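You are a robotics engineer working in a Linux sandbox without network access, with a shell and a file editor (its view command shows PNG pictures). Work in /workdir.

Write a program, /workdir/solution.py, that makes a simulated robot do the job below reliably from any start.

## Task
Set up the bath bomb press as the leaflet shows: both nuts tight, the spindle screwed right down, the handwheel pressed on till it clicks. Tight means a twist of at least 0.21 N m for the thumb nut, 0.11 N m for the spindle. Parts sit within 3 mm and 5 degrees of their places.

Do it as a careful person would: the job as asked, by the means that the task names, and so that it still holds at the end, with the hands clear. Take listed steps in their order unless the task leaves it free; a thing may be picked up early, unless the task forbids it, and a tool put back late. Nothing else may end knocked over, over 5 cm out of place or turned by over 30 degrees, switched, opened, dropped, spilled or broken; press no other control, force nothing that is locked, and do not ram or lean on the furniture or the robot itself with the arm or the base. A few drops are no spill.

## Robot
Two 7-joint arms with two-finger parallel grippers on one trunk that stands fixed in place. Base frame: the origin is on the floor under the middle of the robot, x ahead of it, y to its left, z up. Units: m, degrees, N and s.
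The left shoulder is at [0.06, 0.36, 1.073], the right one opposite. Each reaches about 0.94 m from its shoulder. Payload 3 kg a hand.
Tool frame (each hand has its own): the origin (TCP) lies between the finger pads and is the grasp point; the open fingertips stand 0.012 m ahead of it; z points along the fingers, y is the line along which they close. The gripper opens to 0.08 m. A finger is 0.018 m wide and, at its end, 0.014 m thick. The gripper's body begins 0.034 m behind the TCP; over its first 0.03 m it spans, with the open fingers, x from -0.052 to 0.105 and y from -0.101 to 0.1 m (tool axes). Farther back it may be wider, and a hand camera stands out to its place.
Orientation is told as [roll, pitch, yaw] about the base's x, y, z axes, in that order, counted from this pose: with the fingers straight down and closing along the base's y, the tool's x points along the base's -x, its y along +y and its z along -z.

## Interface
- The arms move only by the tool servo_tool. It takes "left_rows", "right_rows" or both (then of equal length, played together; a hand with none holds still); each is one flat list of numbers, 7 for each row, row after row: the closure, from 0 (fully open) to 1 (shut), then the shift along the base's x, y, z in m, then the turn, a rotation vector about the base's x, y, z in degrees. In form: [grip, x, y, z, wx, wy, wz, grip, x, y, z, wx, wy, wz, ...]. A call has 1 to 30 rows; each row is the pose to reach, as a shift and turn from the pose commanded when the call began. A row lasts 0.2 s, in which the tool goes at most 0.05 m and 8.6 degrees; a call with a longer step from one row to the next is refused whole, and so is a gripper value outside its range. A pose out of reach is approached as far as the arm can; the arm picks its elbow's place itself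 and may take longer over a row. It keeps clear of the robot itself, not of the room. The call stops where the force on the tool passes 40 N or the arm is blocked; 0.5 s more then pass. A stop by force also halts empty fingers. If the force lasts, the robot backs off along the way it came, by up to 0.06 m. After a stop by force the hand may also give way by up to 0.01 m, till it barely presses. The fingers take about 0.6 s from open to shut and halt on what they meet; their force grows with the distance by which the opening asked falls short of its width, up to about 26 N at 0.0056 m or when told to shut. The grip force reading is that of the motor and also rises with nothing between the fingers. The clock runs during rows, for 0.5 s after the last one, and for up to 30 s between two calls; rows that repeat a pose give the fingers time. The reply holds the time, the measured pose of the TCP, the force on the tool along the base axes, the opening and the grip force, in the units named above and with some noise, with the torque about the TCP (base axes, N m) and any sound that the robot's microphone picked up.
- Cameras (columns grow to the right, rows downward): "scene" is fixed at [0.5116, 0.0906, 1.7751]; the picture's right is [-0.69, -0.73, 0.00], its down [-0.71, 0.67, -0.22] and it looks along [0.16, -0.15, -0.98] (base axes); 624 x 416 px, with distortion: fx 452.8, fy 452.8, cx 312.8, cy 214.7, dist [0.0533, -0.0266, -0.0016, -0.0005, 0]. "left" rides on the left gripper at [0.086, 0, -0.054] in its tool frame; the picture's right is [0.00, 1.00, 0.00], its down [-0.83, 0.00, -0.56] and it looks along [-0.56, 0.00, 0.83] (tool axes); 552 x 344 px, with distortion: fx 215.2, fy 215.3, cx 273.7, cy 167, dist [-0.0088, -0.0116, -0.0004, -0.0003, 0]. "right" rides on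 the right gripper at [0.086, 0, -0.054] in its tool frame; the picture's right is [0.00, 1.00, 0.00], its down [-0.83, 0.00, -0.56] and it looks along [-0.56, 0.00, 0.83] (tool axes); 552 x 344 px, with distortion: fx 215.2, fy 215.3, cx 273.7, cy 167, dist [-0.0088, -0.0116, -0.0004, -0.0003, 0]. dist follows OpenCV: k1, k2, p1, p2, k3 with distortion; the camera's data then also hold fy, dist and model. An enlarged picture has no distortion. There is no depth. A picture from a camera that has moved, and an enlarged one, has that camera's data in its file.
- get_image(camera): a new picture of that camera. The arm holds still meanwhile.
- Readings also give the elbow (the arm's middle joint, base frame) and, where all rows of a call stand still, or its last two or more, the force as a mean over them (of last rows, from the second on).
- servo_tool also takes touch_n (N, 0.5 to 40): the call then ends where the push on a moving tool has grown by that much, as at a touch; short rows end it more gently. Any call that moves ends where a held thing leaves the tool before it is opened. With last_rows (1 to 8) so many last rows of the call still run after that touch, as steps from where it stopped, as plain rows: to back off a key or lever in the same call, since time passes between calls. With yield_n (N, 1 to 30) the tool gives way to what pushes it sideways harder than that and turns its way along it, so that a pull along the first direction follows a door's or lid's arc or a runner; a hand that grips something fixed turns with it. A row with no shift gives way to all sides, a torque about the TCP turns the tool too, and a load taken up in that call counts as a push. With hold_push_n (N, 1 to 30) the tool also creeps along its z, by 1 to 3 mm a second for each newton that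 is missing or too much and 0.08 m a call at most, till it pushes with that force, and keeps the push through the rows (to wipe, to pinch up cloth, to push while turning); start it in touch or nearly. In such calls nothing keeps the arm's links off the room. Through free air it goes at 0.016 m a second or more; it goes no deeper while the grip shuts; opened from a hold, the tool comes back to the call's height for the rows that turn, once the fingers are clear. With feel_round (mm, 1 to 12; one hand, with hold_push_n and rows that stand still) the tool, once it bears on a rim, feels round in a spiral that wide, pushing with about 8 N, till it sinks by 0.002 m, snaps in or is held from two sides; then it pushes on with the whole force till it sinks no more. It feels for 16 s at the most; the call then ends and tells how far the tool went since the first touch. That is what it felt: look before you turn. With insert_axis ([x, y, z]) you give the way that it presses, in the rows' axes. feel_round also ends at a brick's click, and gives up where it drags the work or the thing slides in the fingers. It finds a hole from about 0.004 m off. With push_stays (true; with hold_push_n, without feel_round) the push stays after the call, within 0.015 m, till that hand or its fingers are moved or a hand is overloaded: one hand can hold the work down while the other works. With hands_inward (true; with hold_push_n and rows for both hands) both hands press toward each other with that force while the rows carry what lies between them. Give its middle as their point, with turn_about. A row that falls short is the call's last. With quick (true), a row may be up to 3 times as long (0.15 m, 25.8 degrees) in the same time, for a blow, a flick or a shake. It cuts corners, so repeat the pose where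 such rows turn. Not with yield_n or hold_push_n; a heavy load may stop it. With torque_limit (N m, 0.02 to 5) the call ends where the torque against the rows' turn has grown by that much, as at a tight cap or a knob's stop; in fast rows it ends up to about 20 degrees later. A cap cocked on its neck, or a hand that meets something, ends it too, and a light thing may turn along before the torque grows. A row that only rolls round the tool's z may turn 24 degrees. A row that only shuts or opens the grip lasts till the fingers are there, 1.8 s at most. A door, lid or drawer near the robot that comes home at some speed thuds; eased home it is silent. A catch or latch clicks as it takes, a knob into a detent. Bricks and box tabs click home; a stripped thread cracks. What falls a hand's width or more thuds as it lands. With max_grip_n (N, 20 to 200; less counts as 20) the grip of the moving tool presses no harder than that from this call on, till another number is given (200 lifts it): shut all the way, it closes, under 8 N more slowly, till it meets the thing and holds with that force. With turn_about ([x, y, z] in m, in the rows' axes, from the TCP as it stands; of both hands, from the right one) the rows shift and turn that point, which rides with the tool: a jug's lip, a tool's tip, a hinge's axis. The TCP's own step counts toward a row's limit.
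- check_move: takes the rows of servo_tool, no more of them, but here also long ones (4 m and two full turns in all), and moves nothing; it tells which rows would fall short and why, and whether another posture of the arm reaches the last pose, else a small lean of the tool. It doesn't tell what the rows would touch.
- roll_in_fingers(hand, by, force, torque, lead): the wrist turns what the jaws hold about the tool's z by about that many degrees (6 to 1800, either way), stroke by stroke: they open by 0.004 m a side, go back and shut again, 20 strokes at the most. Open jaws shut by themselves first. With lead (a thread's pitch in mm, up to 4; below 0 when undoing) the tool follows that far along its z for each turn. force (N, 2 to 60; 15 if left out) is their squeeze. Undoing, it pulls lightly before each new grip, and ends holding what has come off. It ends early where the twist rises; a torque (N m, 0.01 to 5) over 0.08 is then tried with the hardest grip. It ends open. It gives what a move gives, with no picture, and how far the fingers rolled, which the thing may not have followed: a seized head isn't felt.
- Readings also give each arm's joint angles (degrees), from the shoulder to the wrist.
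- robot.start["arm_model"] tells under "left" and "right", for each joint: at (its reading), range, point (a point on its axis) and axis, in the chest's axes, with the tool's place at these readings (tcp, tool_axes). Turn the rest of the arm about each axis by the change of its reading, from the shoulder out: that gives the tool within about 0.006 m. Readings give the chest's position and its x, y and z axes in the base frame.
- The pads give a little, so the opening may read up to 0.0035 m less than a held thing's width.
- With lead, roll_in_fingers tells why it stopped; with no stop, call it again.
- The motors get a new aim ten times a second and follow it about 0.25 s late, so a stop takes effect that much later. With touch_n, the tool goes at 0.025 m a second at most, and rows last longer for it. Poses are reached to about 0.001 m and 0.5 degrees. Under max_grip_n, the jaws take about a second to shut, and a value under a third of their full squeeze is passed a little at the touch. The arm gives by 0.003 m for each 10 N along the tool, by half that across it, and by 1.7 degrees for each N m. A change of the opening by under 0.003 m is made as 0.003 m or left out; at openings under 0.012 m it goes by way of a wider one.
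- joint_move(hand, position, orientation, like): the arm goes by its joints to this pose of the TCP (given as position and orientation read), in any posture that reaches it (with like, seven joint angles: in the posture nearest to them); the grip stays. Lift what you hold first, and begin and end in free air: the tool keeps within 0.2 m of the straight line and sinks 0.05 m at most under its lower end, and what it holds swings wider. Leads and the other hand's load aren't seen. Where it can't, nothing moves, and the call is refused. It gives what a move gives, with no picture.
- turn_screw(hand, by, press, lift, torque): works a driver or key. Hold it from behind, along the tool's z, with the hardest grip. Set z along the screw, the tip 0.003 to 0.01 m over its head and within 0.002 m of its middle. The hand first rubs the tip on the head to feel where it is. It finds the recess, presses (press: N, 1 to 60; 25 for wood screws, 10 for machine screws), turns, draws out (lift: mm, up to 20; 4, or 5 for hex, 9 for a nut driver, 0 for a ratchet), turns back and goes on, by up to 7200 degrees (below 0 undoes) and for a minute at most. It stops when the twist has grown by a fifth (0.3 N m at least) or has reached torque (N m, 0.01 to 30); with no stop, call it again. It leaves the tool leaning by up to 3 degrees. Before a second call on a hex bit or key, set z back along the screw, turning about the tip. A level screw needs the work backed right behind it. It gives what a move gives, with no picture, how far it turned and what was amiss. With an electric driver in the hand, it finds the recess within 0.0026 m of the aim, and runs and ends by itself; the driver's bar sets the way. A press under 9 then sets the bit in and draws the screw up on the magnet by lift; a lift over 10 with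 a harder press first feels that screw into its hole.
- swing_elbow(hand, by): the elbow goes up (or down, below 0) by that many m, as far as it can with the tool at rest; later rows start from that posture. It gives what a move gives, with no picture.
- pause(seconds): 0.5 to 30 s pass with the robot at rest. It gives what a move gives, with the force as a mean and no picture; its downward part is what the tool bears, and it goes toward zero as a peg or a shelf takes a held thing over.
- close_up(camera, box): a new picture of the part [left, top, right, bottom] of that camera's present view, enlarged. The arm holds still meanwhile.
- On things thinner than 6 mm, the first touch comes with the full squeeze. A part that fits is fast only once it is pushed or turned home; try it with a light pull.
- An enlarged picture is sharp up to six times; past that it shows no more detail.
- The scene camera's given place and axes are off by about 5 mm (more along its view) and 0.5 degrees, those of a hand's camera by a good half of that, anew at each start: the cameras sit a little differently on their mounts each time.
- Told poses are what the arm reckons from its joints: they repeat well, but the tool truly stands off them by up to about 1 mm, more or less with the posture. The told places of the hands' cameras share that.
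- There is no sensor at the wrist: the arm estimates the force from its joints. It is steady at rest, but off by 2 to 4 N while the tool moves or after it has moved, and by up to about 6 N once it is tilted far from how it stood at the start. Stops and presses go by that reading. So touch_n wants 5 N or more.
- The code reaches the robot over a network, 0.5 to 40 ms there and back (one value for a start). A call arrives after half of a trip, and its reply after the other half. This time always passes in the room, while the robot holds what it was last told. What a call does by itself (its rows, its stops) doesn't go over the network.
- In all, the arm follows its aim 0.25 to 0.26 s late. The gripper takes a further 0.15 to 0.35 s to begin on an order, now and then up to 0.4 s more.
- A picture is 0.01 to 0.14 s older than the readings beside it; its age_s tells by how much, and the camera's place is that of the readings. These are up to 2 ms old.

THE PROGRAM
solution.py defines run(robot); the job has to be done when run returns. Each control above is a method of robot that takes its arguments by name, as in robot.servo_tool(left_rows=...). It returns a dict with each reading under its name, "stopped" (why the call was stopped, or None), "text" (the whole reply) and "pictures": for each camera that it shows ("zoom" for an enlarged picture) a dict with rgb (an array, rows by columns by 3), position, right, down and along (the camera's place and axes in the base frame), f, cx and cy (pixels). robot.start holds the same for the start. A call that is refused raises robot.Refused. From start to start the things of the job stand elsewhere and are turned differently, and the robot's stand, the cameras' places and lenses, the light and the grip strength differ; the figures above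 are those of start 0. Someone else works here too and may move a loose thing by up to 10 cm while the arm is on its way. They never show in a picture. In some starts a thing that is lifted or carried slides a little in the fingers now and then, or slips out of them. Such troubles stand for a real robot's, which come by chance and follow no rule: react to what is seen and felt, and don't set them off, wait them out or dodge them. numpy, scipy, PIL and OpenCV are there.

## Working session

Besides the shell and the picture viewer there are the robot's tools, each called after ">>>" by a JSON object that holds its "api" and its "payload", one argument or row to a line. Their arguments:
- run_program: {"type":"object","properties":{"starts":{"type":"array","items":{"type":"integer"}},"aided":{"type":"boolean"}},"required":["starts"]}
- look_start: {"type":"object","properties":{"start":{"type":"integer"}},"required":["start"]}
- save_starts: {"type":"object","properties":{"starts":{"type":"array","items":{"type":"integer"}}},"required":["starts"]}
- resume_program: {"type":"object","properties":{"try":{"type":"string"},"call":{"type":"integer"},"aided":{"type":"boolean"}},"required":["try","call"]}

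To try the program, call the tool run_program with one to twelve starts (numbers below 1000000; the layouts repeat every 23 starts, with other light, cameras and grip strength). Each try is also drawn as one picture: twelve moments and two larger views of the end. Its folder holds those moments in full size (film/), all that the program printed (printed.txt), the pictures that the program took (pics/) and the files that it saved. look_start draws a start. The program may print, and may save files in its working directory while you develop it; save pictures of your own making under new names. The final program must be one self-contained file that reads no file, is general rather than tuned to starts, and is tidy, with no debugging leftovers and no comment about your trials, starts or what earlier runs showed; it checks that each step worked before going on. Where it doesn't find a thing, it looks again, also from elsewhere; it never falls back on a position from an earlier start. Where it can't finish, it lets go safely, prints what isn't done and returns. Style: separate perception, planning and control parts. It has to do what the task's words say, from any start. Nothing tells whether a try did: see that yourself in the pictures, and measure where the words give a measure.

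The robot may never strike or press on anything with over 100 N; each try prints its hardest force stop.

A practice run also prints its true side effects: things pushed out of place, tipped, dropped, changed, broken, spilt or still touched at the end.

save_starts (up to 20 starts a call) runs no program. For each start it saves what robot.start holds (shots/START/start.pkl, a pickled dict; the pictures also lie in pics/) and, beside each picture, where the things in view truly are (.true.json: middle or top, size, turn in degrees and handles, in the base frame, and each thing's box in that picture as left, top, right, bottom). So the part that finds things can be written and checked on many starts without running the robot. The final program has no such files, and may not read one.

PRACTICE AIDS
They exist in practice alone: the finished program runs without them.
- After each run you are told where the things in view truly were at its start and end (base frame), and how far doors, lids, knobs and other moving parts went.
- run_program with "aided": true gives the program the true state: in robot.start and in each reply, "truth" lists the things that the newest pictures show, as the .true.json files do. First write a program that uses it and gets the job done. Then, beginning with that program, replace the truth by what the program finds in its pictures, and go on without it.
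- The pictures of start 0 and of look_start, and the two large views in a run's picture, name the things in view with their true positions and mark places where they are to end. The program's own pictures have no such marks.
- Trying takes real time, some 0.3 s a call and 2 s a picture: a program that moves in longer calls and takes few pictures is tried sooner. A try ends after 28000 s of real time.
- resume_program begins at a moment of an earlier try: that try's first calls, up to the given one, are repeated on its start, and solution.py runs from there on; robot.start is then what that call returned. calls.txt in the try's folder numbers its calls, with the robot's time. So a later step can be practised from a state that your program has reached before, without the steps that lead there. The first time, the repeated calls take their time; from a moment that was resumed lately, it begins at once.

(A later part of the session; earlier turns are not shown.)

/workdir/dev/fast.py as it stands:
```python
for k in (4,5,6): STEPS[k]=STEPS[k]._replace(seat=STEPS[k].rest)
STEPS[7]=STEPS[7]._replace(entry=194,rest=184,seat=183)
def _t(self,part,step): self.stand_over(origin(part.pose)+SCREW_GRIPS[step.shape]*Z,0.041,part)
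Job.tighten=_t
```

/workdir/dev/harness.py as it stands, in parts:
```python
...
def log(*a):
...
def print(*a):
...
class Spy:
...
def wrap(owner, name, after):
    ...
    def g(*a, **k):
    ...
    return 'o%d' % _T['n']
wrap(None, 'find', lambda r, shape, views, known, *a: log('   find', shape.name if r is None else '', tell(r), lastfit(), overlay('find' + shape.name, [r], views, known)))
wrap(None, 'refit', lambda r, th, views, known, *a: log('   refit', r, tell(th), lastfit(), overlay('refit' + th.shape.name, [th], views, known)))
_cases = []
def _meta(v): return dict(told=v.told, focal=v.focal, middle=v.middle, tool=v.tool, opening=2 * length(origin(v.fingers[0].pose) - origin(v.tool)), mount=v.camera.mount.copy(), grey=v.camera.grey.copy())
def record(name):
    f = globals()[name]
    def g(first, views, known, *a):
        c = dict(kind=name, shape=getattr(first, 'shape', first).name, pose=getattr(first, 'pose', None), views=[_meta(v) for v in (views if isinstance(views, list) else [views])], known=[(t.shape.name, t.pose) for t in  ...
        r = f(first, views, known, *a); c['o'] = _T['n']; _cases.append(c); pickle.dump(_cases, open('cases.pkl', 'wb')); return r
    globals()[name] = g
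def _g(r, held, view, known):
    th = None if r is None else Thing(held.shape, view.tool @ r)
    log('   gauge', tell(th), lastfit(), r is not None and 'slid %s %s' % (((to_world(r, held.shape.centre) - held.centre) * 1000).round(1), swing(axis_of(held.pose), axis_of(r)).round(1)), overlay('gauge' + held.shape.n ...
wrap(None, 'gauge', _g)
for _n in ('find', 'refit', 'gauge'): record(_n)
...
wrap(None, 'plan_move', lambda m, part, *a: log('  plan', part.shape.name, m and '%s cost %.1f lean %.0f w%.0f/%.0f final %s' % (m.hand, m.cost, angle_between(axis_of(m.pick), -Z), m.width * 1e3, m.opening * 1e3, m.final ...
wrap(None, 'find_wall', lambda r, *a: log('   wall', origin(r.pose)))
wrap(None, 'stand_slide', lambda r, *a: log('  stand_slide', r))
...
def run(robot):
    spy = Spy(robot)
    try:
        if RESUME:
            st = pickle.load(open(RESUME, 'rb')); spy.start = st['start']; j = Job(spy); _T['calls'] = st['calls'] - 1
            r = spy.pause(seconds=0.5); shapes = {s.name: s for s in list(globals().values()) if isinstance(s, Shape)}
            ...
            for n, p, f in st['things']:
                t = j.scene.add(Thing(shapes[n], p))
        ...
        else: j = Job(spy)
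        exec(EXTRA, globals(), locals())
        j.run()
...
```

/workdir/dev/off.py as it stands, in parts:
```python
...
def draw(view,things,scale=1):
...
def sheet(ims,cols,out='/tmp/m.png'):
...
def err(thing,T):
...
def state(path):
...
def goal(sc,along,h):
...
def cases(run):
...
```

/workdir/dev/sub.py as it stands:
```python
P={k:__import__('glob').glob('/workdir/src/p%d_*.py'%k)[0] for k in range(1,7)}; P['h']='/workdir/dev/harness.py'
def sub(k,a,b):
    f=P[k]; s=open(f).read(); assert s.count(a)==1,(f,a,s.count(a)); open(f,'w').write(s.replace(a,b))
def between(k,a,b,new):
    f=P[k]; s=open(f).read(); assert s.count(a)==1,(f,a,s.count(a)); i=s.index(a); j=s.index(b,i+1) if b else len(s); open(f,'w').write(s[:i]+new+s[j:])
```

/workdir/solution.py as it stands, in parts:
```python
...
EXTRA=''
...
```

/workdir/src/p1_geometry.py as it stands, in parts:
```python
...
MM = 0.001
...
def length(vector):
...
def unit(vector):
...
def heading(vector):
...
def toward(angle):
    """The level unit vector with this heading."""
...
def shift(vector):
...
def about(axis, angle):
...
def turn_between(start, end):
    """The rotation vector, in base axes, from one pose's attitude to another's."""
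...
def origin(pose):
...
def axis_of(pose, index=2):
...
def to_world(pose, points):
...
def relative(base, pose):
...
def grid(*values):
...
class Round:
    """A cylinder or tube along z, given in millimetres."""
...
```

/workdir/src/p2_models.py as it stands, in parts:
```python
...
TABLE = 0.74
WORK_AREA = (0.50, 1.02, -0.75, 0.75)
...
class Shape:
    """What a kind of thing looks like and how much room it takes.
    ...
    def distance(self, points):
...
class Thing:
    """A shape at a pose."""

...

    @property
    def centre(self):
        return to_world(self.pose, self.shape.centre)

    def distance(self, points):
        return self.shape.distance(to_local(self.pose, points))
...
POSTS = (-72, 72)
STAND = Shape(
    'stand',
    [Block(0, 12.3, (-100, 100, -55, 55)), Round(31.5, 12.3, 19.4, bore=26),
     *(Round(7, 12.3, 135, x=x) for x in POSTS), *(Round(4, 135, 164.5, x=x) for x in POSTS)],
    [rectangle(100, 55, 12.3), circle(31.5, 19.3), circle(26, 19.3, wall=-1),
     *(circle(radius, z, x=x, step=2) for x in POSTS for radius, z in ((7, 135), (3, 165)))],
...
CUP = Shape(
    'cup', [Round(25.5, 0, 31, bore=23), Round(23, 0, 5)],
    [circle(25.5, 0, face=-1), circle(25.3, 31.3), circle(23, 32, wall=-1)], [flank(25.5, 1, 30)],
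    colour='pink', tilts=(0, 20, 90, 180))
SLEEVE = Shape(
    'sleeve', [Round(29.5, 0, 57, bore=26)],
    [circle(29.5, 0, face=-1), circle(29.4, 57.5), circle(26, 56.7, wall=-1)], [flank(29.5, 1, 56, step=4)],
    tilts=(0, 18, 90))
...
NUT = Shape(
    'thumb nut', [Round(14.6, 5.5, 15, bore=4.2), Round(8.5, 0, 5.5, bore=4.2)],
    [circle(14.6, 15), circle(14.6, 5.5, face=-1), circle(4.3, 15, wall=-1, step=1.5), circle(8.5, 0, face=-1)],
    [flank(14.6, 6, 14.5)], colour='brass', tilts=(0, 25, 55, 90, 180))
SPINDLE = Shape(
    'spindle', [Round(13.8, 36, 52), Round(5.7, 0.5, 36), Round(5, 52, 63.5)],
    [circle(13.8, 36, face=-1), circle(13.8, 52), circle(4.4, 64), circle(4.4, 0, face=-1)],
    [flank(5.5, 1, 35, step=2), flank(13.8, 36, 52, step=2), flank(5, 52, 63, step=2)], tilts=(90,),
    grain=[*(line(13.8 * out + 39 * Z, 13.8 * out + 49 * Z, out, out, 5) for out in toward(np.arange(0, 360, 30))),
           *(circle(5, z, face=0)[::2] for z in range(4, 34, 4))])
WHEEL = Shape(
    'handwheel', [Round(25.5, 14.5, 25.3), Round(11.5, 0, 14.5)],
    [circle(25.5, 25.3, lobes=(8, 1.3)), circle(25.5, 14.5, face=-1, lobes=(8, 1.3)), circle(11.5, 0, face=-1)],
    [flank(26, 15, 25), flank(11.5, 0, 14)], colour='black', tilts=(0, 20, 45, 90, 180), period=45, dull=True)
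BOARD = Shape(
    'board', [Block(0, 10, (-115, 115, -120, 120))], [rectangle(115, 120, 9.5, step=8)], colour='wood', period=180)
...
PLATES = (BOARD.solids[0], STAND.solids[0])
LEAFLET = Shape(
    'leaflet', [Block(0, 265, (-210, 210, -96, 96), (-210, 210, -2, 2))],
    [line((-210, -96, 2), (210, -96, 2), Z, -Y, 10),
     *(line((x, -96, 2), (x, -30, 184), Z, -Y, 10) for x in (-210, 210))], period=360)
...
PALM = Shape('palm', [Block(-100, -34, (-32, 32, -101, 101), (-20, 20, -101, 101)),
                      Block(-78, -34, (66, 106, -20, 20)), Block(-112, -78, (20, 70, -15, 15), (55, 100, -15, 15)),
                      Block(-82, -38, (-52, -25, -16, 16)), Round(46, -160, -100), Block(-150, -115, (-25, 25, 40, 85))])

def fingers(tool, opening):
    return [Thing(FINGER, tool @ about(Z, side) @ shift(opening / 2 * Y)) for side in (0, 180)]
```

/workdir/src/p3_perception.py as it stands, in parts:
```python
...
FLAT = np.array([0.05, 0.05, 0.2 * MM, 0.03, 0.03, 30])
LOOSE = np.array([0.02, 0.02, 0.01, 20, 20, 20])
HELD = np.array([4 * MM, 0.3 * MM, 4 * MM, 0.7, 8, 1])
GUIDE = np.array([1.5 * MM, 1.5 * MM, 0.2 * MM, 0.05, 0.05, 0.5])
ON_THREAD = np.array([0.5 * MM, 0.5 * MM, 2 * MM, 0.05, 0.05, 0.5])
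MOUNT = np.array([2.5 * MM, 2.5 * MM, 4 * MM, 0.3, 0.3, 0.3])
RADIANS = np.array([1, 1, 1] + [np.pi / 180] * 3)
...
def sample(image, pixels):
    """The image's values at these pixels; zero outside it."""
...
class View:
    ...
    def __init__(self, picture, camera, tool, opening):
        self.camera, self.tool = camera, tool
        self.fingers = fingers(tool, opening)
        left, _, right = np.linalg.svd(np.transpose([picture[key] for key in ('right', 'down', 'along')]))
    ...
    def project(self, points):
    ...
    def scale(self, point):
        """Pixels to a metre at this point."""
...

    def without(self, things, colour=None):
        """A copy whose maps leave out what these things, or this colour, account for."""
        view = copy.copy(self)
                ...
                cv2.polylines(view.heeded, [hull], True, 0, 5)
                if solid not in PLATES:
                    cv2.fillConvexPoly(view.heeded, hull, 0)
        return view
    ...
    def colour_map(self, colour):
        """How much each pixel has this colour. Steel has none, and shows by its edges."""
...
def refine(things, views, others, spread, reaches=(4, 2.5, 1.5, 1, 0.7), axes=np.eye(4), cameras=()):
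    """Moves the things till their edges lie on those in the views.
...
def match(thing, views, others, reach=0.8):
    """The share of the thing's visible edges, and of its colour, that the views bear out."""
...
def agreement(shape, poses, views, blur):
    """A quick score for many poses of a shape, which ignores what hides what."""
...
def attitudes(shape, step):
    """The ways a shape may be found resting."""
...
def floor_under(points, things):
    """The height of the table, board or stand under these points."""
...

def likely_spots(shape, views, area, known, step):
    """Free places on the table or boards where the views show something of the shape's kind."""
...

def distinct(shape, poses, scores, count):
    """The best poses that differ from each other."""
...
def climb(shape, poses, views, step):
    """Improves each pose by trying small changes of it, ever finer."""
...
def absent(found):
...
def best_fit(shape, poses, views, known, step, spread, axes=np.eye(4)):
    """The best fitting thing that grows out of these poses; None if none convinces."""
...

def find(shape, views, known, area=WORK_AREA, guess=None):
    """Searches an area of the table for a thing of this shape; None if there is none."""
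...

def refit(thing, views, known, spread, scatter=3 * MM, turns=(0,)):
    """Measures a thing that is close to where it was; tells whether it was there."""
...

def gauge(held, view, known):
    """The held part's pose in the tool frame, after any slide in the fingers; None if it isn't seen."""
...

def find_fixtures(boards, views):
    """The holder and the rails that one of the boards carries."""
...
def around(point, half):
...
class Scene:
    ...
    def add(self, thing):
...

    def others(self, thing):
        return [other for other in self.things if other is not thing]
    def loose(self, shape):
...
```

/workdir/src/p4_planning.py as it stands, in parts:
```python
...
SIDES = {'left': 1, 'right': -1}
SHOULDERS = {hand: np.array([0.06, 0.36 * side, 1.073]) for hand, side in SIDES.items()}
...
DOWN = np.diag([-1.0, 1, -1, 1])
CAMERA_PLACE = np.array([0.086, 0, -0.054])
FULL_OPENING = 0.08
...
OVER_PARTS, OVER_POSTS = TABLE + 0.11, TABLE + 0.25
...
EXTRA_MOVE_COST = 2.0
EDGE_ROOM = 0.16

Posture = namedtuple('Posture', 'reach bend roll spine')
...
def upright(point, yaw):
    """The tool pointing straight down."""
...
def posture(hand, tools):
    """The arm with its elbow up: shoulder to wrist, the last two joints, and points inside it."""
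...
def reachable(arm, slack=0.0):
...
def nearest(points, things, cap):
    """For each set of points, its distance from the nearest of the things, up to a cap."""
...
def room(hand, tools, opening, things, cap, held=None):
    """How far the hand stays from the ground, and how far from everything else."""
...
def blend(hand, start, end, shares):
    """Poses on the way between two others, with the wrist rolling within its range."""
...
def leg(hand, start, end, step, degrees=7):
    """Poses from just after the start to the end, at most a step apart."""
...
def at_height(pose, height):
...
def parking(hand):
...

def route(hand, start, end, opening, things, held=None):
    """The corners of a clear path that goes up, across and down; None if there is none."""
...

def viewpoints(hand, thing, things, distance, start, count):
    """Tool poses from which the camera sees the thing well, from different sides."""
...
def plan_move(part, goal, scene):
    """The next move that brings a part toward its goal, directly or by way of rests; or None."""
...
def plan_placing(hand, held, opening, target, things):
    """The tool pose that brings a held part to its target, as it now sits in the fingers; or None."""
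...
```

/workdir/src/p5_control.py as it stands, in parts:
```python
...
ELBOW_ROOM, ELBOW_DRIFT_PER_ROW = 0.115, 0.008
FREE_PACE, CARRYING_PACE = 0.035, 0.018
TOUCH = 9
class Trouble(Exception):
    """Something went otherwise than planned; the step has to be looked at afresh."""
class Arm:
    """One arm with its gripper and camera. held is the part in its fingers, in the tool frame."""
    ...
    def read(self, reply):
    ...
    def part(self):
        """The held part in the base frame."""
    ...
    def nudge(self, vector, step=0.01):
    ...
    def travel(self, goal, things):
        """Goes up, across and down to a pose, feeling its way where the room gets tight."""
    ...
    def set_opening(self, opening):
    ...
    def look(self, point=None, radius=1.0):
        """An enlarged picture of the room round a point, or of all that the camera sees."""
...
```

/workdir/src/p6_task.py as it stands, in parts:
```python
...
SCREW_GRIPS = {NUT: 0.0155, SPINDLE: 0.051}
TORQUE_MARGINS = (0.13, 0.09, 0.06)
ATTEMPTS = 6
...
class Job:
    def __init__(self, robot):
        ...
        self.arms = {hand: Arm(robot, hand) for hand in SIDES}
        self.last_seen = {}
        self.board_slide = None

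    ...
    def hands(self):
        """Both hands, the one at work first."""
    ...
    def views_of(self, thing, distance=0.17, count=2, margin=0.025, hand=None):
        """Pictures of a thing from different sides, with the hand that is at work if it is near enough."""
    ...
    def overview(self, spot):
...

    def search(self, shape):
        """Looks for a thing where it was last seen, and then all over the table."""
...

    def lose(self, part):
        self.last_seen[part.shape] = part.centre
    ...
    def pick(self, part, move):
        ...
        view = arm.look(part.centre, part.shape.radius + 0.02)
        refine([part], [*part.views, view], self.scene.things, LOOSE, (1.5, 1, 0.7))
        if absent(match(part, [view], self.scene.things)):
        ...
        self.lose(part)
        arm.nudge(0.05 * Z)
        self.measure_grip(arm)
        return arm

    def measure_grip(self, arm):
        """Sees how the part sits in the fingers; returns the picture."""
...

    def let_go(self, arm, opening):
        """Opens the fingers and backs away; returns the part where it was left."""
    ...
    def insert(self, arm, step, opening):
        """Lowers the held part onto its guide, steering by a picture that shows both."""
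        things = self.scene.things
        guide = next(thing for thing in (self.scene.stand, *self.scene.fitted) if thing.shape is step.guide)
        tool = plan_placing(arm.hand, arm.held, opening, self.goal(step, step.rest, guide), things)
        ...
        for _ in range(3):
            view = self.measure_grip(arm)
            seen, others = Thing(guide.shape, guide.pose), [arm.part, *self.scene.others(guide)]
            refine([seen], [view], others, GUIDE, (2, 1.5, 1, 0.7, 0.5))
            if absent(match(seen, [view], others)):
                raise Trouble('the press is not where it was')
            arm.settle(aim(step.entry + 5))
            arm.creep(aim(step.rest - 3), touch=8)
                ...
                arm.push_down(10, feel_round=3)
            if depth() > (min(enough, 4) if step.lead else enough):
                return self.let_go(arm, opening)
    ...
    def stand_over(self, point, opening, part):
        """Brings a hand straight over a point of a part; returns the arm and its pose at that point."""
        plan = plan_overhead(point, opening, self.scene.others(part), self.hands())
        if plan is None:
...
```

```bash
cd /workdir; python mont.py /tmp/m.png 1 0.9 runs/028_start6/o028* runs/028_start6/o029* runs/028_start9/o070* runs/028_start9/o073*; grep -h -A3 -E "refine in insert (crossbar|stand)" runs/02[4-8]*/log.txt | grep -E "creep touched|push p" | grep -E "bottom 1[2-6]" | cut -c1-130 | awk '{print $NF, $0}' | sed -E 's/.*(touched [A-Za-z]*|push).*lean ([0-9.]*) open ([0-9.]*) bottom ([0-9.]*).*/\1 \2 \3 \4/' | sort -k4,4 -k5,5n | tr '\n' ';'
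```

```text
touched True 46.2 0.0269 130.5;touched True 38.1 0.0270 130.3;touched True 46.5 0.0270 130.4;touched False 44.9 0.0270 130.5;touched False 44.5 0.0270 130.8;touched True 22.8 0.0270 163.3;touched True 45.5 0.0271 129.9;touched False 37.8 0.0272 130.3;touched True 45.0 0.0272 130.8;touched True 30.4 0.0272 152.7;touched True 7.0 0.0272 154.0;touched True 4.5 0.0273 153.0;touched True 0.7 0.0273 153.8;touched True 0.3 0.0273 154.5;touched False 45.5 0.0274 130.7;touched True 1.2 0.0274 153.0;touched True 6.1 0.0274 153.0;touched True 13.5 0.0274 153.3;touched False 7.8 0.0274 153.5;touched False 5.1 0.0274 153.8;touched False 0.6 0.0274 154.1;touched True 1.3 0.0274 154.2;touched False 0.9 0.0278 153.8;touched True 0.6 0.0285 154.0;touched False 1.3 0.0288 154.1;touched False 1.1 0.0288 155.0;touched True 6.5 0.0289 153.1;touched True 1.6 0.0290 153.4;touched False 1.3 0.0291 154.3;touched True 0.9 0.0292 153.7;touched False 5.2 0.0292 153.8;touched True 1.0 0.0292 154.3;touched True 0.9 0.0292 154.8;touched True 6.7 0.0293 153.3;touched False 7.8 0.0296 134.4;touched False 7.2 0.0296 134.7;touched False 0.4 0.0297 134.1;touched False 0.1 0.0297 135.0;touched True 0.7 0.0298 135.0;touched False 0.6 0.0298 135.3;touched False 0.5 0.0299 134.3;touched False 0.4 0.0299 134.5;touched False 0.2 0.0299 134.8;touched False 0.2 0.0299 134.8;touched False 0.3 0.0299 135.2;touched False 0.3 0.0299 135.2;touched True 0.4 0.0490 14.1;touched True 0.4 0.0491 14.4;touched False 8.2 0.0492 13.9;touched True 0.2 0.0498 13.7;touched False 2.4 0.0499 14.4;touched False 7.4 0.0500 13.8;touched False 0.2 0.0500 14.0;touched False 0.6 0.0500 14.2;touched True 0.4 0.0503 13.7;touched False 0.7 0.0503 14.3;touched False 0.5 0.0504 14.0;touched True 7.0 0.0509 14.2;touched True 8.0 0.0511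 14.4;
```

View /tmp/m.png

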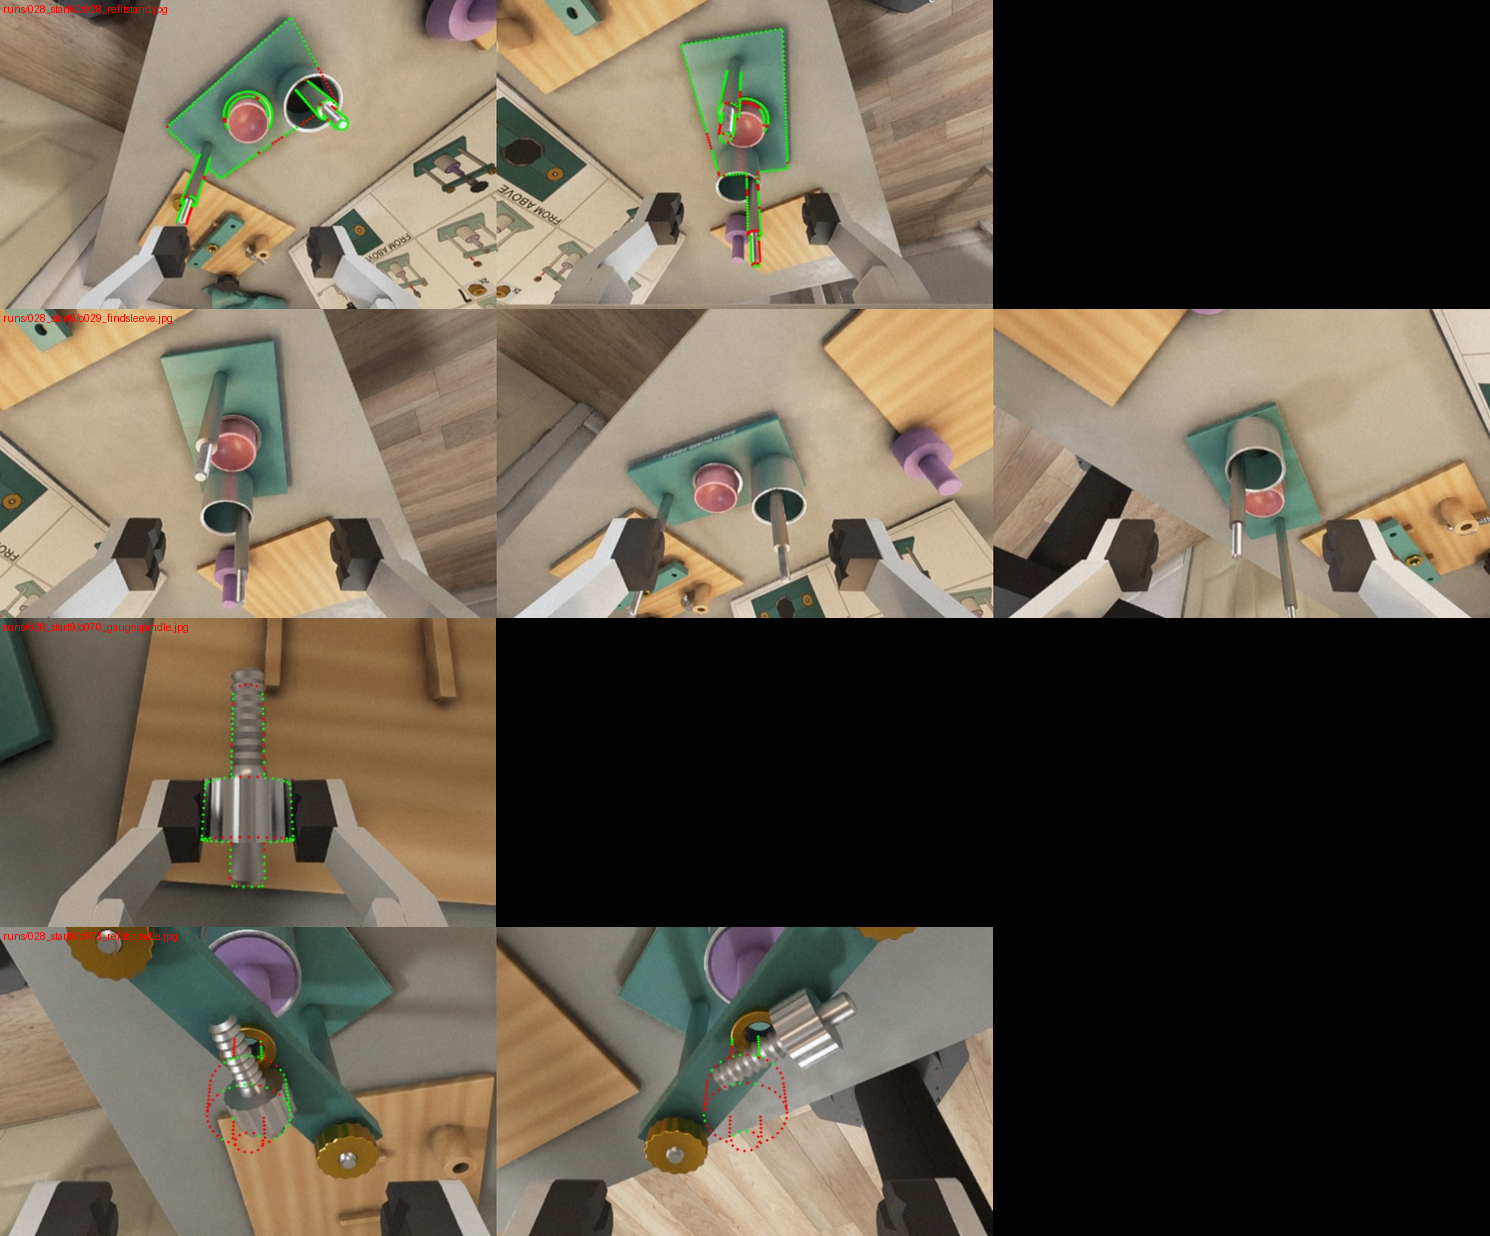

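```bash
cd /workdir; cat > /tmp/e.py <<'EOF'
import sys; sys.path.insert(0,'dev')
from sub import *
# --- models
sub(2,"""

def fingers(tool, opening):""","""LINK = Shape('link', [Round(65, -65, 65)])


def fingers(tool, opening):""")
# --- perception
import re
s=open(P[3]).read(); s=s.replace('self.fingers','self.hands'); open(P[3],'w').write(s)
sub('h',"v.fingers[0]","v.hands[0]")
sub(3,"MOUNT = np.array","FIXED = np.array([0.01 * MM, 0.01 * MM, 0.01 * MM, 0.01, 0.01, 0.01])\nMOUNT = np.array")
between(3,"def gauge(","def find_fixtures(",'''def steadied(view, landmarks, others):
    """A copy of a view whose camera is placed by the landmarks in it."""
    view = copy.copy(view)
    view.told, view.camera = view.pose, copy.copy(view.camera)
    view.camera.mount = np.zeros(6)
    refine(landmarks, [view], others, FIXED, (3, 2, 1.5, 1, 0.7), cameras=[view.camera])
    return view


def gauge(held, views, known):
    """The held part's pose in the frame of the first view's tool, after any slide; None if it isn't seen."""
    views, tool, shape = [view.without([]) for view in views], views[0].tool, held.shape
    x, z, pitch, skew = grid(*[np.arange(-12, 13, 3) * MM] * 2, np.arange(-30, 31, 7.5),
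                             np.arange(-24, 25, 12) if shape is SPINDLE else [0]).T
    slides = tool @ shift(np.outer(x, X) + np.outer(z, Z)) @ about(Z, skew) @ about(Y, pitch) @ held.pose
    poses = [tool @ held.pose, *distinct(shape, slides, agreement(shape, slides, views, 2 * MM), 3)]
    found = best_fit(shape, poses, views, known, 5 * MM, HELD, tool)
    return found and relative(tool, found.pose)


''')
# --- planning
between(4,"def route(","def viewpoints(",'''def arm_things(hand, tool, opening):
    """A hand and its forearm, as things that are in the way."""
    return [*fingers(tool, opening), Thing(PALM, tool), *(Thing(LINK, shift(point)) for point in posture(hand, tool).spine)]


def swerves(hand, start, end, held, things):
    """Poses by way of which a carried part passes beside a post, and not over it."""
    first, last = (to_world(tool, held.centre) * (1, 1, 0) for tool in (start, end))
    along = unit(last - first)
    across = np.cross(Z, along) * np.sign(-along[1] or 1)
    for stand in (thing for thing in things if thing.shape is STAND):
        for post in to_world(stand.pose, np.outer(POSTS, MM * X)) - first:
            if 0.04 < post @ along < length(last - first) - 0.04 and abs(post @ across) < 0.8 * POST_BERTH:
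                beside = blend(hand, start, end, [post @ along / length(last - first)])[0]
                return [shift((post @ across + side * POST_BERTH) * across) @ beside
                        for side in ((1, -1) if post @ across < 0.02 else (-1, 1))]
    return []


def lowered(tools, floor, clear):
    """A level path whose earlier part is sunk toward a floor, as far as it stays clear."""
    sunk, sinking = np.zeros(len(tools)), np.arange(len(tools) - 1)
    for depth in np.arange(HEIGHT_STEP, origin(tools[0])[2] - floor + MM, HEIGHT_STEP):
        if len(sinking):
            sinking = sinking[clear(shift(-depth * Z) @ tools[sinking])]
            sunk[sinking] = depth
    sunk = np.minimum.accumulate(np.minimum(sunk, np.roll(sunk, -1)))
    for k in reversed(range(len(sunk) - 1)):
        sunk[k] = min(sunk[k], sunk[k + 1] + HEIGHT_STEP)
    return shift(-np.outer(sunk, Z)) @ tools


def route(hand, start, end, opening, things, held=None):
    """The corners of a clear path that goes up, across and down, and keeps a load low; None if there is none."""
    def clear(tools):
        return reachable(posture(hand, tools), slack=1) & (np.min(room(hand, tools, opening, things, 0.02, held), 0) > 0.018)

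    middle = (origin(start) + origin(end)) / 2 - SHOULDERS[hand]
    detours = [[], [upright(SHOULDERS[hand] * (1, 1, 0) + 0.6 * toward(heading(middle)), heading(middle))]]
    lowest = min(origin(start)[2], origin(end)[2])
    if held is not None:
        detours = [[pose] for pose in swerves(hand, start, end, held, things)] + detours
    elif length((origin(end) - origin(start))[:2]) > 0.03:
        lowest = max(lowest, OVER_PARTS)
    for detour in detours:
        for height in np.arange(lowest, 1.16, HEIGHT_STEP):
            corners = [at_height(pose, height) for pose in (start, *detour, end)]
            tools = np.concatenate([leg(hand, a, b, 0.02) for a, b in zip(corners, corners[1:])])
            if reachable(posture(hand, tools), slack=1).all() and clear(tools).all():
                if held is not None:
                    tools = lowered(tools, origin(start)[2], clear)
                    corners = [at_height(start, origin(tools[0])[2]), *tools]
                return [*corners, end]
    return None


def side_view(hand, point, things):
    """A tool pose near its parking place from which the idle hand sees a point from the side; or None."""
    away, yaw = grid((0.40, 0.45, 0.50), heading(point - origin(parking(hand))) + np.array([0, -12, 12])).T
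    eyes = point - away[:, None] * unit(toward(yaw) - 0.36 * Z)
    tools = shift(eyes) @ about(Z, yaw) @ about(Y, -25) @ DOWN @ shift(-CAMERA_PLACE)
    usable = reachable(posture(hand, tools)) & (np.min(room(hand, tools, FULL_OPENING, things, 0.06), 0) > 0.055)
    return next(iter(tools[usable]), None)


''')
sub(4,"EDGE_ROOM = 0.16\n","EDGE_ROOM, POST_BERTH, HEIGHT_STEP = 0.16, 0.055, 0.03\n")
sub(5,"0.035, 0.018","0.035, 0.022")
# --- task
sub(6,"""        arm.nudge(0.05 * Z)
        self.measure_grip(arm)
""","""        arm.nudge(0.05 * Z)
""")
between(6,"    def measure_grip(","    def let_go(",'''    def watch(self, arm, change):
        """Pictures, if any, from the idle hand of the part that this arm holds over the press."""
        idle = next(other for other in self.arms.values() if other is not arm)
        point, working = arm.part.centre - 0.02 * Z, arm_things(arm.hand, arm.tool, arm.opening)
        tool = side_view(idle.hand, point, self.scene.things + working)
        if tool is None:
            return []
        idle.set_opening(FULL_OPENING)
        idle.travel(tool, self.scene.things + working)
        view = idle.look(point, 0.065)
        idle.travel(parking(idle.hand), self.scene.things + working)
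        view.hands = view.hands + working
        press = [Thing(thing.shape, change @ thing.pose) for thing in (self.scene.stand, *self.scene.fitted)]
        return [steadied(view, press, [arm.part])]

    def measure_grip(self, arm, guide):
        """Sees how the part sits in the fingers; returns its guide as seen from that hand."""
        view = arm.look(arm.part.centre - 0.01 * Z, arm.held.shape.radius + 0.02)
        seen, others = Thing(guide.shape, guide.pose), [arm.part, *self.scene.others(guide)]
        refine([seen], [view], others, GUIDE, (2, 1.5, 1, 0.7, 0.5))
        if absent(match(seen, [view], others)):
            raise Trouble('the press is not where it was')
        aside = self.watch(arm, seen.pose @ np.linalg.inv(guide.pose)) if arm.held.shape in CLOSE_FITS else []
        for views in ([view, *aside], [view])[:1 + len(aside)]:
            pose = gauge(arm.held, views, self.scene.things)
            if pose is not None:
                arm.held.pose = pose
                break
        return seen

''')
sub(6,"""            view = self.measure_grip(arm)
            seen, others = Thing(guide.shape, guide.pose), [arm.part, *self.scene.others(guide)]
            refine([seen], [view], others, GUIDE, (2, 1.5, 1, 0.7, 0.5))
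            if absent(match(seen, [view], others)):
                raise Trouble('the press is not where it was')
""","""            seen = self.measure_grip(arm, guide)
""")
sub(6,"if depth() > (min(enough, 4) if step.lead else enough):","if depth() >= enough:")
sub(6,"TORQUE_MARGINS = (0.13, 0.09, 0.06)","CLOSE_FITS = (NUT, SPINDLE, WHEEL)\nTORQUE_MARGINS = (0.09, 0.07, 0.05)")
sub('h',"""def _g(r, held, view, known):
    th = None if r is None else Thing(held.shape, view.tool @ r)""","""def _g(r, held, views, known):
    th = None if r is None else Thing(held.shape, views[0].tool @ r)""")
sub('h',"[th], [view], known))\nwrap(None, 'gauge', _g)","[th], views, known))\nwrap(None, 'gauge', _g)")
EOF
python /tmp/e.py; grep -h -B3 -A3 "bottom 163.3" runs/02[4-8]*/log.txt | cut -c1-200
cat > /tmp/t3.py <<'EOF'
exec(open('/workdir/dev/off.py').read())
for run,os_ in (('028_start6',(29,)),('028_start9',(75,76))):
    C=cases(run)
    for c in C:
        if c['o'] in os_ and c['kind']=='find':
            V=c['V'](); t=time.time(); r=find(c['S'],V,c['K'],*c['args']); print(run,c['o'],c['args'],r and err(r,c['truth']),time.time()-t)
            vs=[v.without(c['K'],'teal') for v in V]
            sheet([(v.rgb*(0.4+0.6*w.heeded[...,None])).astype(np.uint8) for v,w in zip(V,vs)],3,'/tmp/m%d.png'%c['o'])
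EOF
python /tmp/t3.py; python mont.py /tmp/m.png 1 0.9 /tmp/m29.png /tmp/m76.png
```

```text
  454/ 470 #273    gauge thumb nut [ 0.6509 -0.0941  0.9278] t1 ERR [ 1.9 -2.1 -0.2] t0 e0.83 c0.86 n75 slid [-0.5 -0.2  0.3] [-0.1  0.4  0. ] o52
  454/ 470 #273    refine in insert stand [ 0.69   -0.0356  0.8223] t0 ERR [ 0.  -0.6  0.3] t0 by [-0.3 -1.   0. ] e0.73 c1.00 n30 o53 
  458/ 476 #277      . servo_tool {'touch_n': 8} stopped in row 5 (left hand): force changed by as much as was asked; cp now lies on the row's line, as far along as the tool got
  458/ 476 #277     creep touched True p [ 0.6479 -0.0925  0.9225] lean 22.8 open 0.0270 bottom 163.3 short [ -0.9   0.3 -11.8]
  465/ 493 #278      . servo_tool {'hold_push_n': 10, 'insert_axis': [0, 0, -1], 'feel_round': 3} the left tool went since the first touch: [-0.0002, 0.0001, 0.0] | stopped in row 15 (left hand): it s
  465/ 493 #278     push p [ 0.6481 -0.0925  0.9134] lean 23.6 open 0.0270 bottom 154.2
  482/ 507 #287    refit True thumb nut [ 0.6493 -0.0938  0.9017] t1 ERR [ 0.3  0.2 -0.3] t0 e0.85 c0.64 n162 o54
028_start6 29 ((np.float64(0.49325846517877964), np.float64(0.8932584651787796), np.float64(-0.18649360017313865), np.float64(0.21350639982686137)),) None 1.7375380992889404
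028_start9 75 ((np.float64(0.6800010596262854), np.float64(0.7600010596262855), np.float64(-0.03429112031431436), np.float64(0.04570887968568564)), array([[ 0.1916,  0.9815,  0.0048,  0.7198],
       [-0.9814,  0.1917, -0.0052,  0.0059],
       [-0.0061, -0.0037,  1.    ,  0.8875],
       [ 0.    ,  0.    ,  0.    ,  1.    ]])) None 0.1424088478088379
028_start9 76 ((np.float64(0.5200010596262854), np.float64(0.9200010596262855), np.float64(-0.19429112031431436), np.float64(0.20570887968568566)),) None 1.2416086196899414
```

View /tmp/m.png

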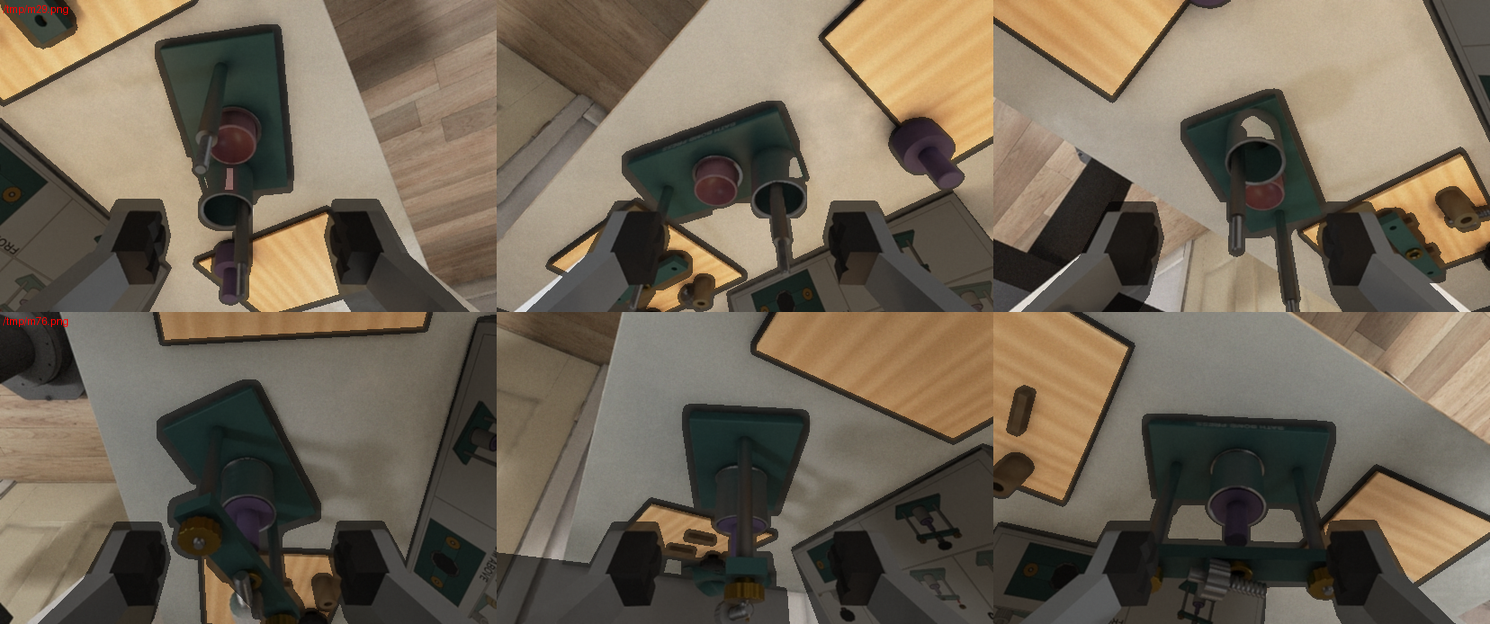

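```bash
cd /workdir; cat > /tmp/e.py <<'EOF'
import sys; sys.path.insert(0,'dev')
from sub import *
sub(3,'''    def without(self, things, colour=None):
        """A copy whose maps leave out what these things, or this colour, account for."""''','''    def without(self, things, colour=None, outlined=()):
        """A copy whose maps leave out these things and this colour; of plates and the outlined, the outline only."""''')
sub(3,"if solid not in PLATES:\n                    cv2.fill","if solid not in PLATES and thing not in outlined:\n                    cv2.fill")
between(3,"def likely_spots(","def distinct(",'''def perches(things, area, step):
    """Points on the upper faces of these things, within an area."""
    points = [to_world(thing.pose, skin[normals[:, 2] > 0.9])
              for thing in things for skin, normals in (solid.skin(step) for solid in thing.shape.solids if solid not in PLATES)]
    points = np.vstack([np.zeros((0, 3)), *points])
    return points[((points[:, :2] > area[::2]) & (points[:, :2] < area[1::2])).all(1)]


def likely_spots(shape, views, area, known, step, press):
    """Free places on the table, the boards or the press where the views show something of the shape's kind."""
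    spots = grid(np.arange(area[0], area[1], step), np.arange(area[2], area[3], step), [TABLE])
    if shape.tilts is None:
        if shape.colour is None:
            return spots
        middles = spots + 0.01 * Z
    else:
        spots[:, 2] = floor_under(spots, known)
        spots = np.vstack([spots, perches(press, area, step)])
        middles = spots + (0.014 if shape is SPINDLE else 1.4 * shape.centre[2]) * Z
    total = count = 0
    for view in views:
        cue = cv2.GaussianBlur(view.colour_map(shape.colour), (0, 0), min(shape.radius / 4, 0.01) * view.scale(middles.mean(0)))
        values, inside = sample(cue, view.project(middles)[0])
        total, count = total + values[:, 0], count + inside
    cue = total / np.maximum(count, min(2, len(views)))
    for thing in known:
        if shape.tilts is None:
            cue[thing.distance(spots + 5 * MM * Z) < 0.04] = 0
        elif thing.shape not in (BOARD, STAND):
            cue[thing.distance(spots + 0.012 * Z) < 3 * MM] = 0
    best = np.argsort(-cue)[:2500 if press else 1500]
    least = 0.5 if shape is SPINDLE and not press else 0.25
    return spots[best[cue[best] > least * cue.max()]] if cue.max() > 0.1 else spots[:0]


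''')
between(3,"def find(shape","def refit(",'''def find(shape, views, known, area=WORK_AREA, guess=None, press=()):
    """Searches an area of the table for a thing of this shape; None if there is none.

    Where the press's parts are given, the search covers them too, as after a fall.
    """
    step = float(np.clip(shape.radius / 12, 5 * MM, 15 * MM))
    outlined = [thing for thing in press if thing.shape is not shape]
    views = [view.without(known, 'teal' if shape.colour is None and shape.tilts and not press else None, outlined)
             for view in views]
    spots = likely_spots(shape, views, area, known, step, press)
    poses = [] if guess is None else [guess]
    if len(spots):
        rests = attitudes(shape, step)
        if shape is LEAFLET:
            rests = rests[axis_of(rests, 1)[:, 0] > 0.8]
        seeds = (shift(spots)[:, None] @ rests).reshape(-1, 4, 4)
        scores = agreement(shape, seeds, views, 0.8 * step)
        if press:
            best = np.argsort(-scores)[:3000]
            seeds, scores = seeds[best], scores[best] - 20 * overlap(shape, seeds[best], press)
        seeds, scores = climb(shape, distinct(shape, seeds, scores, 14), views, step)
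        poses += list(distinct(shape, seeds, scores - 20 * overlap(shape, seeds, press), 5))
    found = best_fit(shape, poses, views, known, step, LOOSE if shape.tilts else FLAT) if poses else None
    return found if found and overlap(shape, found.pose[None], press)[0] < 2 * MM else None


''')
sub(3,"def distinct(",'''def overlap(shape, poses, things):
    """By how much a shape at each of these poses sinks deeper into the things than the models are rough."""
    points = to_world(poses, shape.skin[::1 + len(shape.skin) // 100])
    return np.max([np.zeros(len(poses)), *(-2 * MM - thing.distance(points).min(1) for thing in things)], 0)


def distinct(''')
sub(3,"""    def others(self, thing):""","""    @property
    def press(self):
        return [self.stand, *self.fitted]

    def others(self, thing):""")
EOF
python /tmp/e.py
cat > /tmp/t3.py <<'EOF'
exec(open('/workdir/dev/off.py').read())
ims=[]
for run,os_ in (('028_start6',(28,29,30,43,44)),('028_start9',(73,74,75,76,87))):
    C=cases(run); S=SLEEVE if '6' in run[-1] else SPINDLE
    for c in C:
        if c['o'] in os_:
            K=c['K']+([Thing(STAND,c['pose'])] if c['shape']=='stand' else []); K=[k for k in K if k.shape is not S]
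            st=[k for k in K if k.shape is STAND][0]; press=[st]+[k for k in K if k.shape.tilts and length((k.centre-st.centre)[:2])<0.08]
            V=c['V'](); t=time.time(); r=find(S,V,K,around(st.centre,.15),None,press); print(run,c['o'],c['kind'],len(V),r and (err(r,c['truth']),match(r,V,K)),time.time()-t)
            ims.append(draw(V[0],[r] if r else []))
sheet(ims,4)
EOF
python /tmp/t3.py
```

```text
028_start6 28 refit 2 ('d2.2 t1', Match(edges=np.float64(0.719058214291026), colour=1.0, count=365)) 1.6649985313415527
028_start6 29 find 3 ('d0.9 t1', Match(edges=np.float64(0.7766452432652916), colour=1.0, count=544)) 2.264374256134033
028_start6 30 find 3 ('d1.2 t0', Match(edges=np.float64(0.7261700587610811), colour=1.0, count=565)) 2.4357426166534424
028_start6 43 find 3 ('d2.6 t0', Match(edges=np.float64(0.6122660238970205), colour=1.0, count=345)) 1.2261512279510498
028_start6 44 find 3 None 1.1313650608062744
028_start9 73 refit 2 ('d0.6 t-0', Match(edges=np.float64(0.726942523463053), colour=1.0, count=239)) 1.5808544158935547
028_start9 74 refit 2 ('d0.2 t-0', Match(edges=np.float64(0.7280569347418149), colour=1.0, count=229)) 1.3692302703857422
028_start9 75 find 2 ('d0.3 t-0', Match(edges=np.float64(0.7567262161449733), colour=1.0, count=236)) 1.4607152938842773
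028_start9 76 find 3 ('d0.7 t-0', Match(edges=np.float64(0.6908614096246245), colour=1.0, count=274)) 4.132611513137817
028_start9 87 refit 2 ('d0.9 t1', Match(edges=np.float64(0.7666665184130232), colour=1.0, count=225)) 1.4490206241607666
```

```bash
cd /workdir; cat > /tmp/e.py <<'EOF'
import sys; sys.path.insert(0,'dev')
from sub import *
between(6,"    def search(self","    def lose(",'''    def candidates(self, shape):
        """What shows up where a thing was last seen, then on the press, and then all over the table."""
        scene = self.scene
        spots = list(grid((0.66, 0.86), (0, 0.22, -0.22, 0.44, -0.44), [TABLE]))
        if shape in self.last_seen:
            last = self.last_seen[shape]
            spots = [last, *sorted(spots, key=lambda spot: length(spot - last))]
        for number, spot in enumerate(spots):
            yield find(shape, self.overview(spot), scene.things, around(spot, 0.2))
            if number == 0 and scene.stand:
                views = self.views_of(scene.stand, distance=0.24, count=3)
                yield find(shape, views, scene.things, around(scene.stand.centre, 0.15), press=scene.press)

    def search(self, shape):
        for thing in filter(None, self.candidates(shape)):
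            if shape is STAND or self.inspect(self.scene.add(thing)):
                return thing
        raise Trouble(f'the {shape.name} is nowhere to be seen')

    def inspect(self, part):
        """Measures a loose part from close by; forgets it if it is gone. Tells whether it was there."""
        scene = self.scene
        press = scene.press if nearest(part.centre[None], scene.press, 0.05) < 0.04 else ()
        self.close_views = self.views_of(part)
        found = find(part.shape, self.close_views, scene.others(part), around(part.centre, 0.04), part.pose, press)
        if found:
            part.pose = found.pose
        else:
            self.lose(part)
        return bool(found)

''')
sub(6,"[*part.views, view]","[*self.close_views, view]")
sub(6,"        self.last_seen = {}\n","        self.last_seen, self.close_views = {}, []\n")
sub(6,"for thing in (self.scene.stand, *self.scene.fitted)]\n        return [steadied","for thing in self.scene.press]\n        return [steadied")
sub(6,"for thing in (self.scene.stand, *self.scene.fitted) if thing.shape is step.guide","for thing in self.scene.press if thing.shape is step.guide")
sub(3,'''    step = float(np.clip(shape.radius / 12, 5 * MM, 15 * MM))
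    outlined''','''    if not views:
        return None
    step = float(np.clip(shape.radius / 12, 5 * MM, 15 * MM))
    outlined''')
sub('h',"lambda r, shape, views, known, *a: log('   find'","lambda r, shape, views, known, *a, **k: log('   find'")
sub('h',"    def g(first, views, known, *a):","    def g(first, views, known, *a, **k):")
sub('h',"args=a, truth","args=[x for x in a if not isinstance(x, list)], truth")
sub('h',"r = f(first, views, known, *a); c","r = f(first, views, known, *a, **k); c")
sub('h',"wrap(None, 'find_wall'","wrap(None, 'side_view', lambda r, *a: r is None and log('   NO side view'))\nwrap(None, 'find_wall'")
EOF
python /tmp/e.py
cat > dev/drops.py <<'EOF'
exec(open('/workdir/dev/fast.py').read(), globals())
import random
_rng = random.Random(int(abs(robot.start['left_position'][1]) * 1e6) + SEED); _drop = [None, 0]
def _arm(r, a, *b):
    _drop[0] = _rng.randint(6, 50) if _rng.random() < PROB and _drop[1] < 7 else None
wrap(Arm, 'take', _arm)
_play = Arm.play
def _p(self, tools, **o):
    if self.held and _drop[0] is not None and not o:
        if _drop[0] < len(tools):
            k = _drop[0]; _drop[0] = None; _drop[1] += 1; tools = tools[:k + 4]; held = self.held
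            if k > 18: _play(self, tools[:k - 6]); tools = tools[k - 6:]; k = 6
            rows = [float(v) for i, t in enumerate(tools) for v in (1.0 if i < k else 1 - min(self.opening + .012, .08) / .08, *(origin(t) - origin(self.tool)), *turn_between(self.tool, t))]
            log('STAGED DROP', held.shape.name, to_world(tools[min(k + 1, len(tools) - 1)], held.centre))
            self.read(self.robot.servo_tool(**{self.hand + '_rows': rows}))
            return _play(self, [self.tool] * 4)
        _drop[0] -= len(tools)
    return _play(self, tools, **o)
Arm.play = _p
EOF
python - <<'EOF'
s=open('/workdir/dev/harness.py').read()
s=s.replace("exec(EXTRA, globals(), locals())","globals().update(j=j, robot=robot); exec(EXTRA, globals())")
open('/workdir/dev/harness.py','w').write(s)
s=open('/workdir/build').read()
s=s.replace("    if 'STOP' in o","    extra=extra.replace(\"exec(open('/workdir/dev/fast.py').read(), globals())\",open('/workdir/dev/fast.py').read()).replace('SEED',o.get('SEED','0')).replace('PROB',o.get('PROB','0.45'))\n    if 'STOP' in o")
open('/workdir/build','w').write(s)
EOF
cat > /tmp/t4.py <<'EOF'
exec(open('/workdir/dev/off.py').read())
for run,st,shape,al,en,rest in (('028_start6',1,SLEEVE,0,46,20),('028_start9',0,CUP,0,20,14),('028_start9',4,NUT,-72,165,154.5),('028_start9',5,NUT,72,165,154.5),('028_start10',4,NUT,-72,165,154.5),('028_start10',5,NUT,72,165,154.5),('024_start0',6,SPINDLE,0,152,130),('028_start2',7,WHEEL,0,184,174)):
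    sc=state('/workdir/runs/%s/state_%d.pkl'%(run,st)); p=sc.loose(shape)[0]; m=plan_move(p,goal(sc,al,rest),sc)
    held=Thing(shape,relative(m.pick,p.pose)); oth=sc.others(p)
    tool=shift((en+15-rest)*MM*Z)@plan_placing(m.hand,held,m.opening,m.target,oth); t=time.time()
    c=route(m.hand,shift(.05*Z)@m.pick,tool,m.width,oth,held); dt=time.time()-t
    pts=np.array([to_world(x,held.centre) for x in c]); posts=to_world(sc.stand.pose,np.outer(POSTS,MM*X))
    print(run,shape.name,m.hand,m.final,'%.1fs'%dt,'z',((pts[:,2]-TABLE)*100).round().astype(int).tolist(),'posts',(length((pts[:,None]-posts)[...,:2]).min(0)*1e3).round())
    if shape in (NUT,SPINDLE,WHEEL):
        idle=[h for h in SIDES if h!=m.hand][0]; W=arm_things(m.hand,tool,m.width); v=side_view(idle,pts[-1]-.02*Z,oth+W)
        print('   side',v is not None and (origin(v),posture(idle,v)[:3], route(idle,parking(idle),v,.08,oth+W) is not None,route(idle,v,parking(idle),.08,oth+W) is not None))
EOF
python /tmp/t4.py
```

```text
028_start6 sleeve left True 0.1s z [9, 9, 9, 9, 9, 9, 9, 9, 9, 9, 9, 9, 9, 12, 15, 15, 18, 21, 21, 21, 21, 21, 9] posts [49. 72.]
028_start9 cup left True 0.0s z [8, 8, 8, 8, 11, 14, 17, 20, 20, 20, 20, 20, 20, 20, 20, 20, 5] posts [47. 72.]
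028_start9 thumb nut right True 0.0s z [13, 13, 13, 16, 16, 19, 19, 19, 19, 19, 19, 19, 22, 22, 19] posts [ 0. 52.]
   side (array([0.5023, 0.2688, 1.0304]), (np.float64(0.33101171229970405), np.float64(31.30237279071825), np.float64(-62.421114741210204)), True, True)
028_start9 thumb nut right True 0.0s z [7, 7, 7, 7, 10, 13, 16, 16, 19, 22, 22, 22, 19] posts [144.   0.]
   side (array([0.5813, 0.1525, 1.0304]), (np.float64(0.4269351123263171), np.float64(28.944730341536722), np.float64(-53.34151599569006)), True, True)
028_start10 thumb nut right True 0.1s z [6, 6, 6, 6, 6, 6, 6, 6, 9, 12, 15, 15, 18, 18, 18, 18, 18, 18, 18, 18, 18, 21, 21, 21, 19] posts [ 0. 54.]
   side (array([0.5371, 0.2138, 1.0304]), (np.float64(0.372750448982043), np.float64(29.906515620358388), np.float64(-59.67119838855842)), True, True)
028_start10 thumb nut right True 0.0s z [7, 7, 7, 7, 10, 13, 16, 16, 16, 19, 19, 22, 22, 22, 19] posts [144.   0.]
   side (array([0.5768, 0.0926, 1.0304]), (np.float64(0.44837532795028556), np.float64(30.49279923736908), np.float64(-55.19924290920767)), True, True)
024_start0 spindle right True 0.1s z [10, 10, 10, 10, 10, 10, 10, 10, 10, 10, 10, 10, 10, 10, 10, 10, 10, 10, 10, 12, 15, 18, 21, 21, 21, 21, 21, 21, 21, 20] posts [63. 72.]
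   side (array([0.5506, 0.1579, 1.0419]), (np.float64(0.4057667618299611), np.float64(32.038990659434624), np.float64(-58.5289030837632)), True, True)
028_start2 handwheel right True 0.1s z [7, 7, 7, 7, 7, 7, 7, 7, 7, 7, 7, 10, 13, 16, 16, 16, 16, 19, 22, 22, 22, 22, 22, 21] posts [72. 58.]
   side (array([0.5099, 0.2299, 1.0545]), (np.float64(0.3577468148399548), np.float64(36.24898780429157), np.float64(-63.396335350762)), True, True)
```

```bash
cd /workdir; ./build EXTRA=dev/drops.py ATTEMPTS=4 SEED=1
```

```text
(no output)
```

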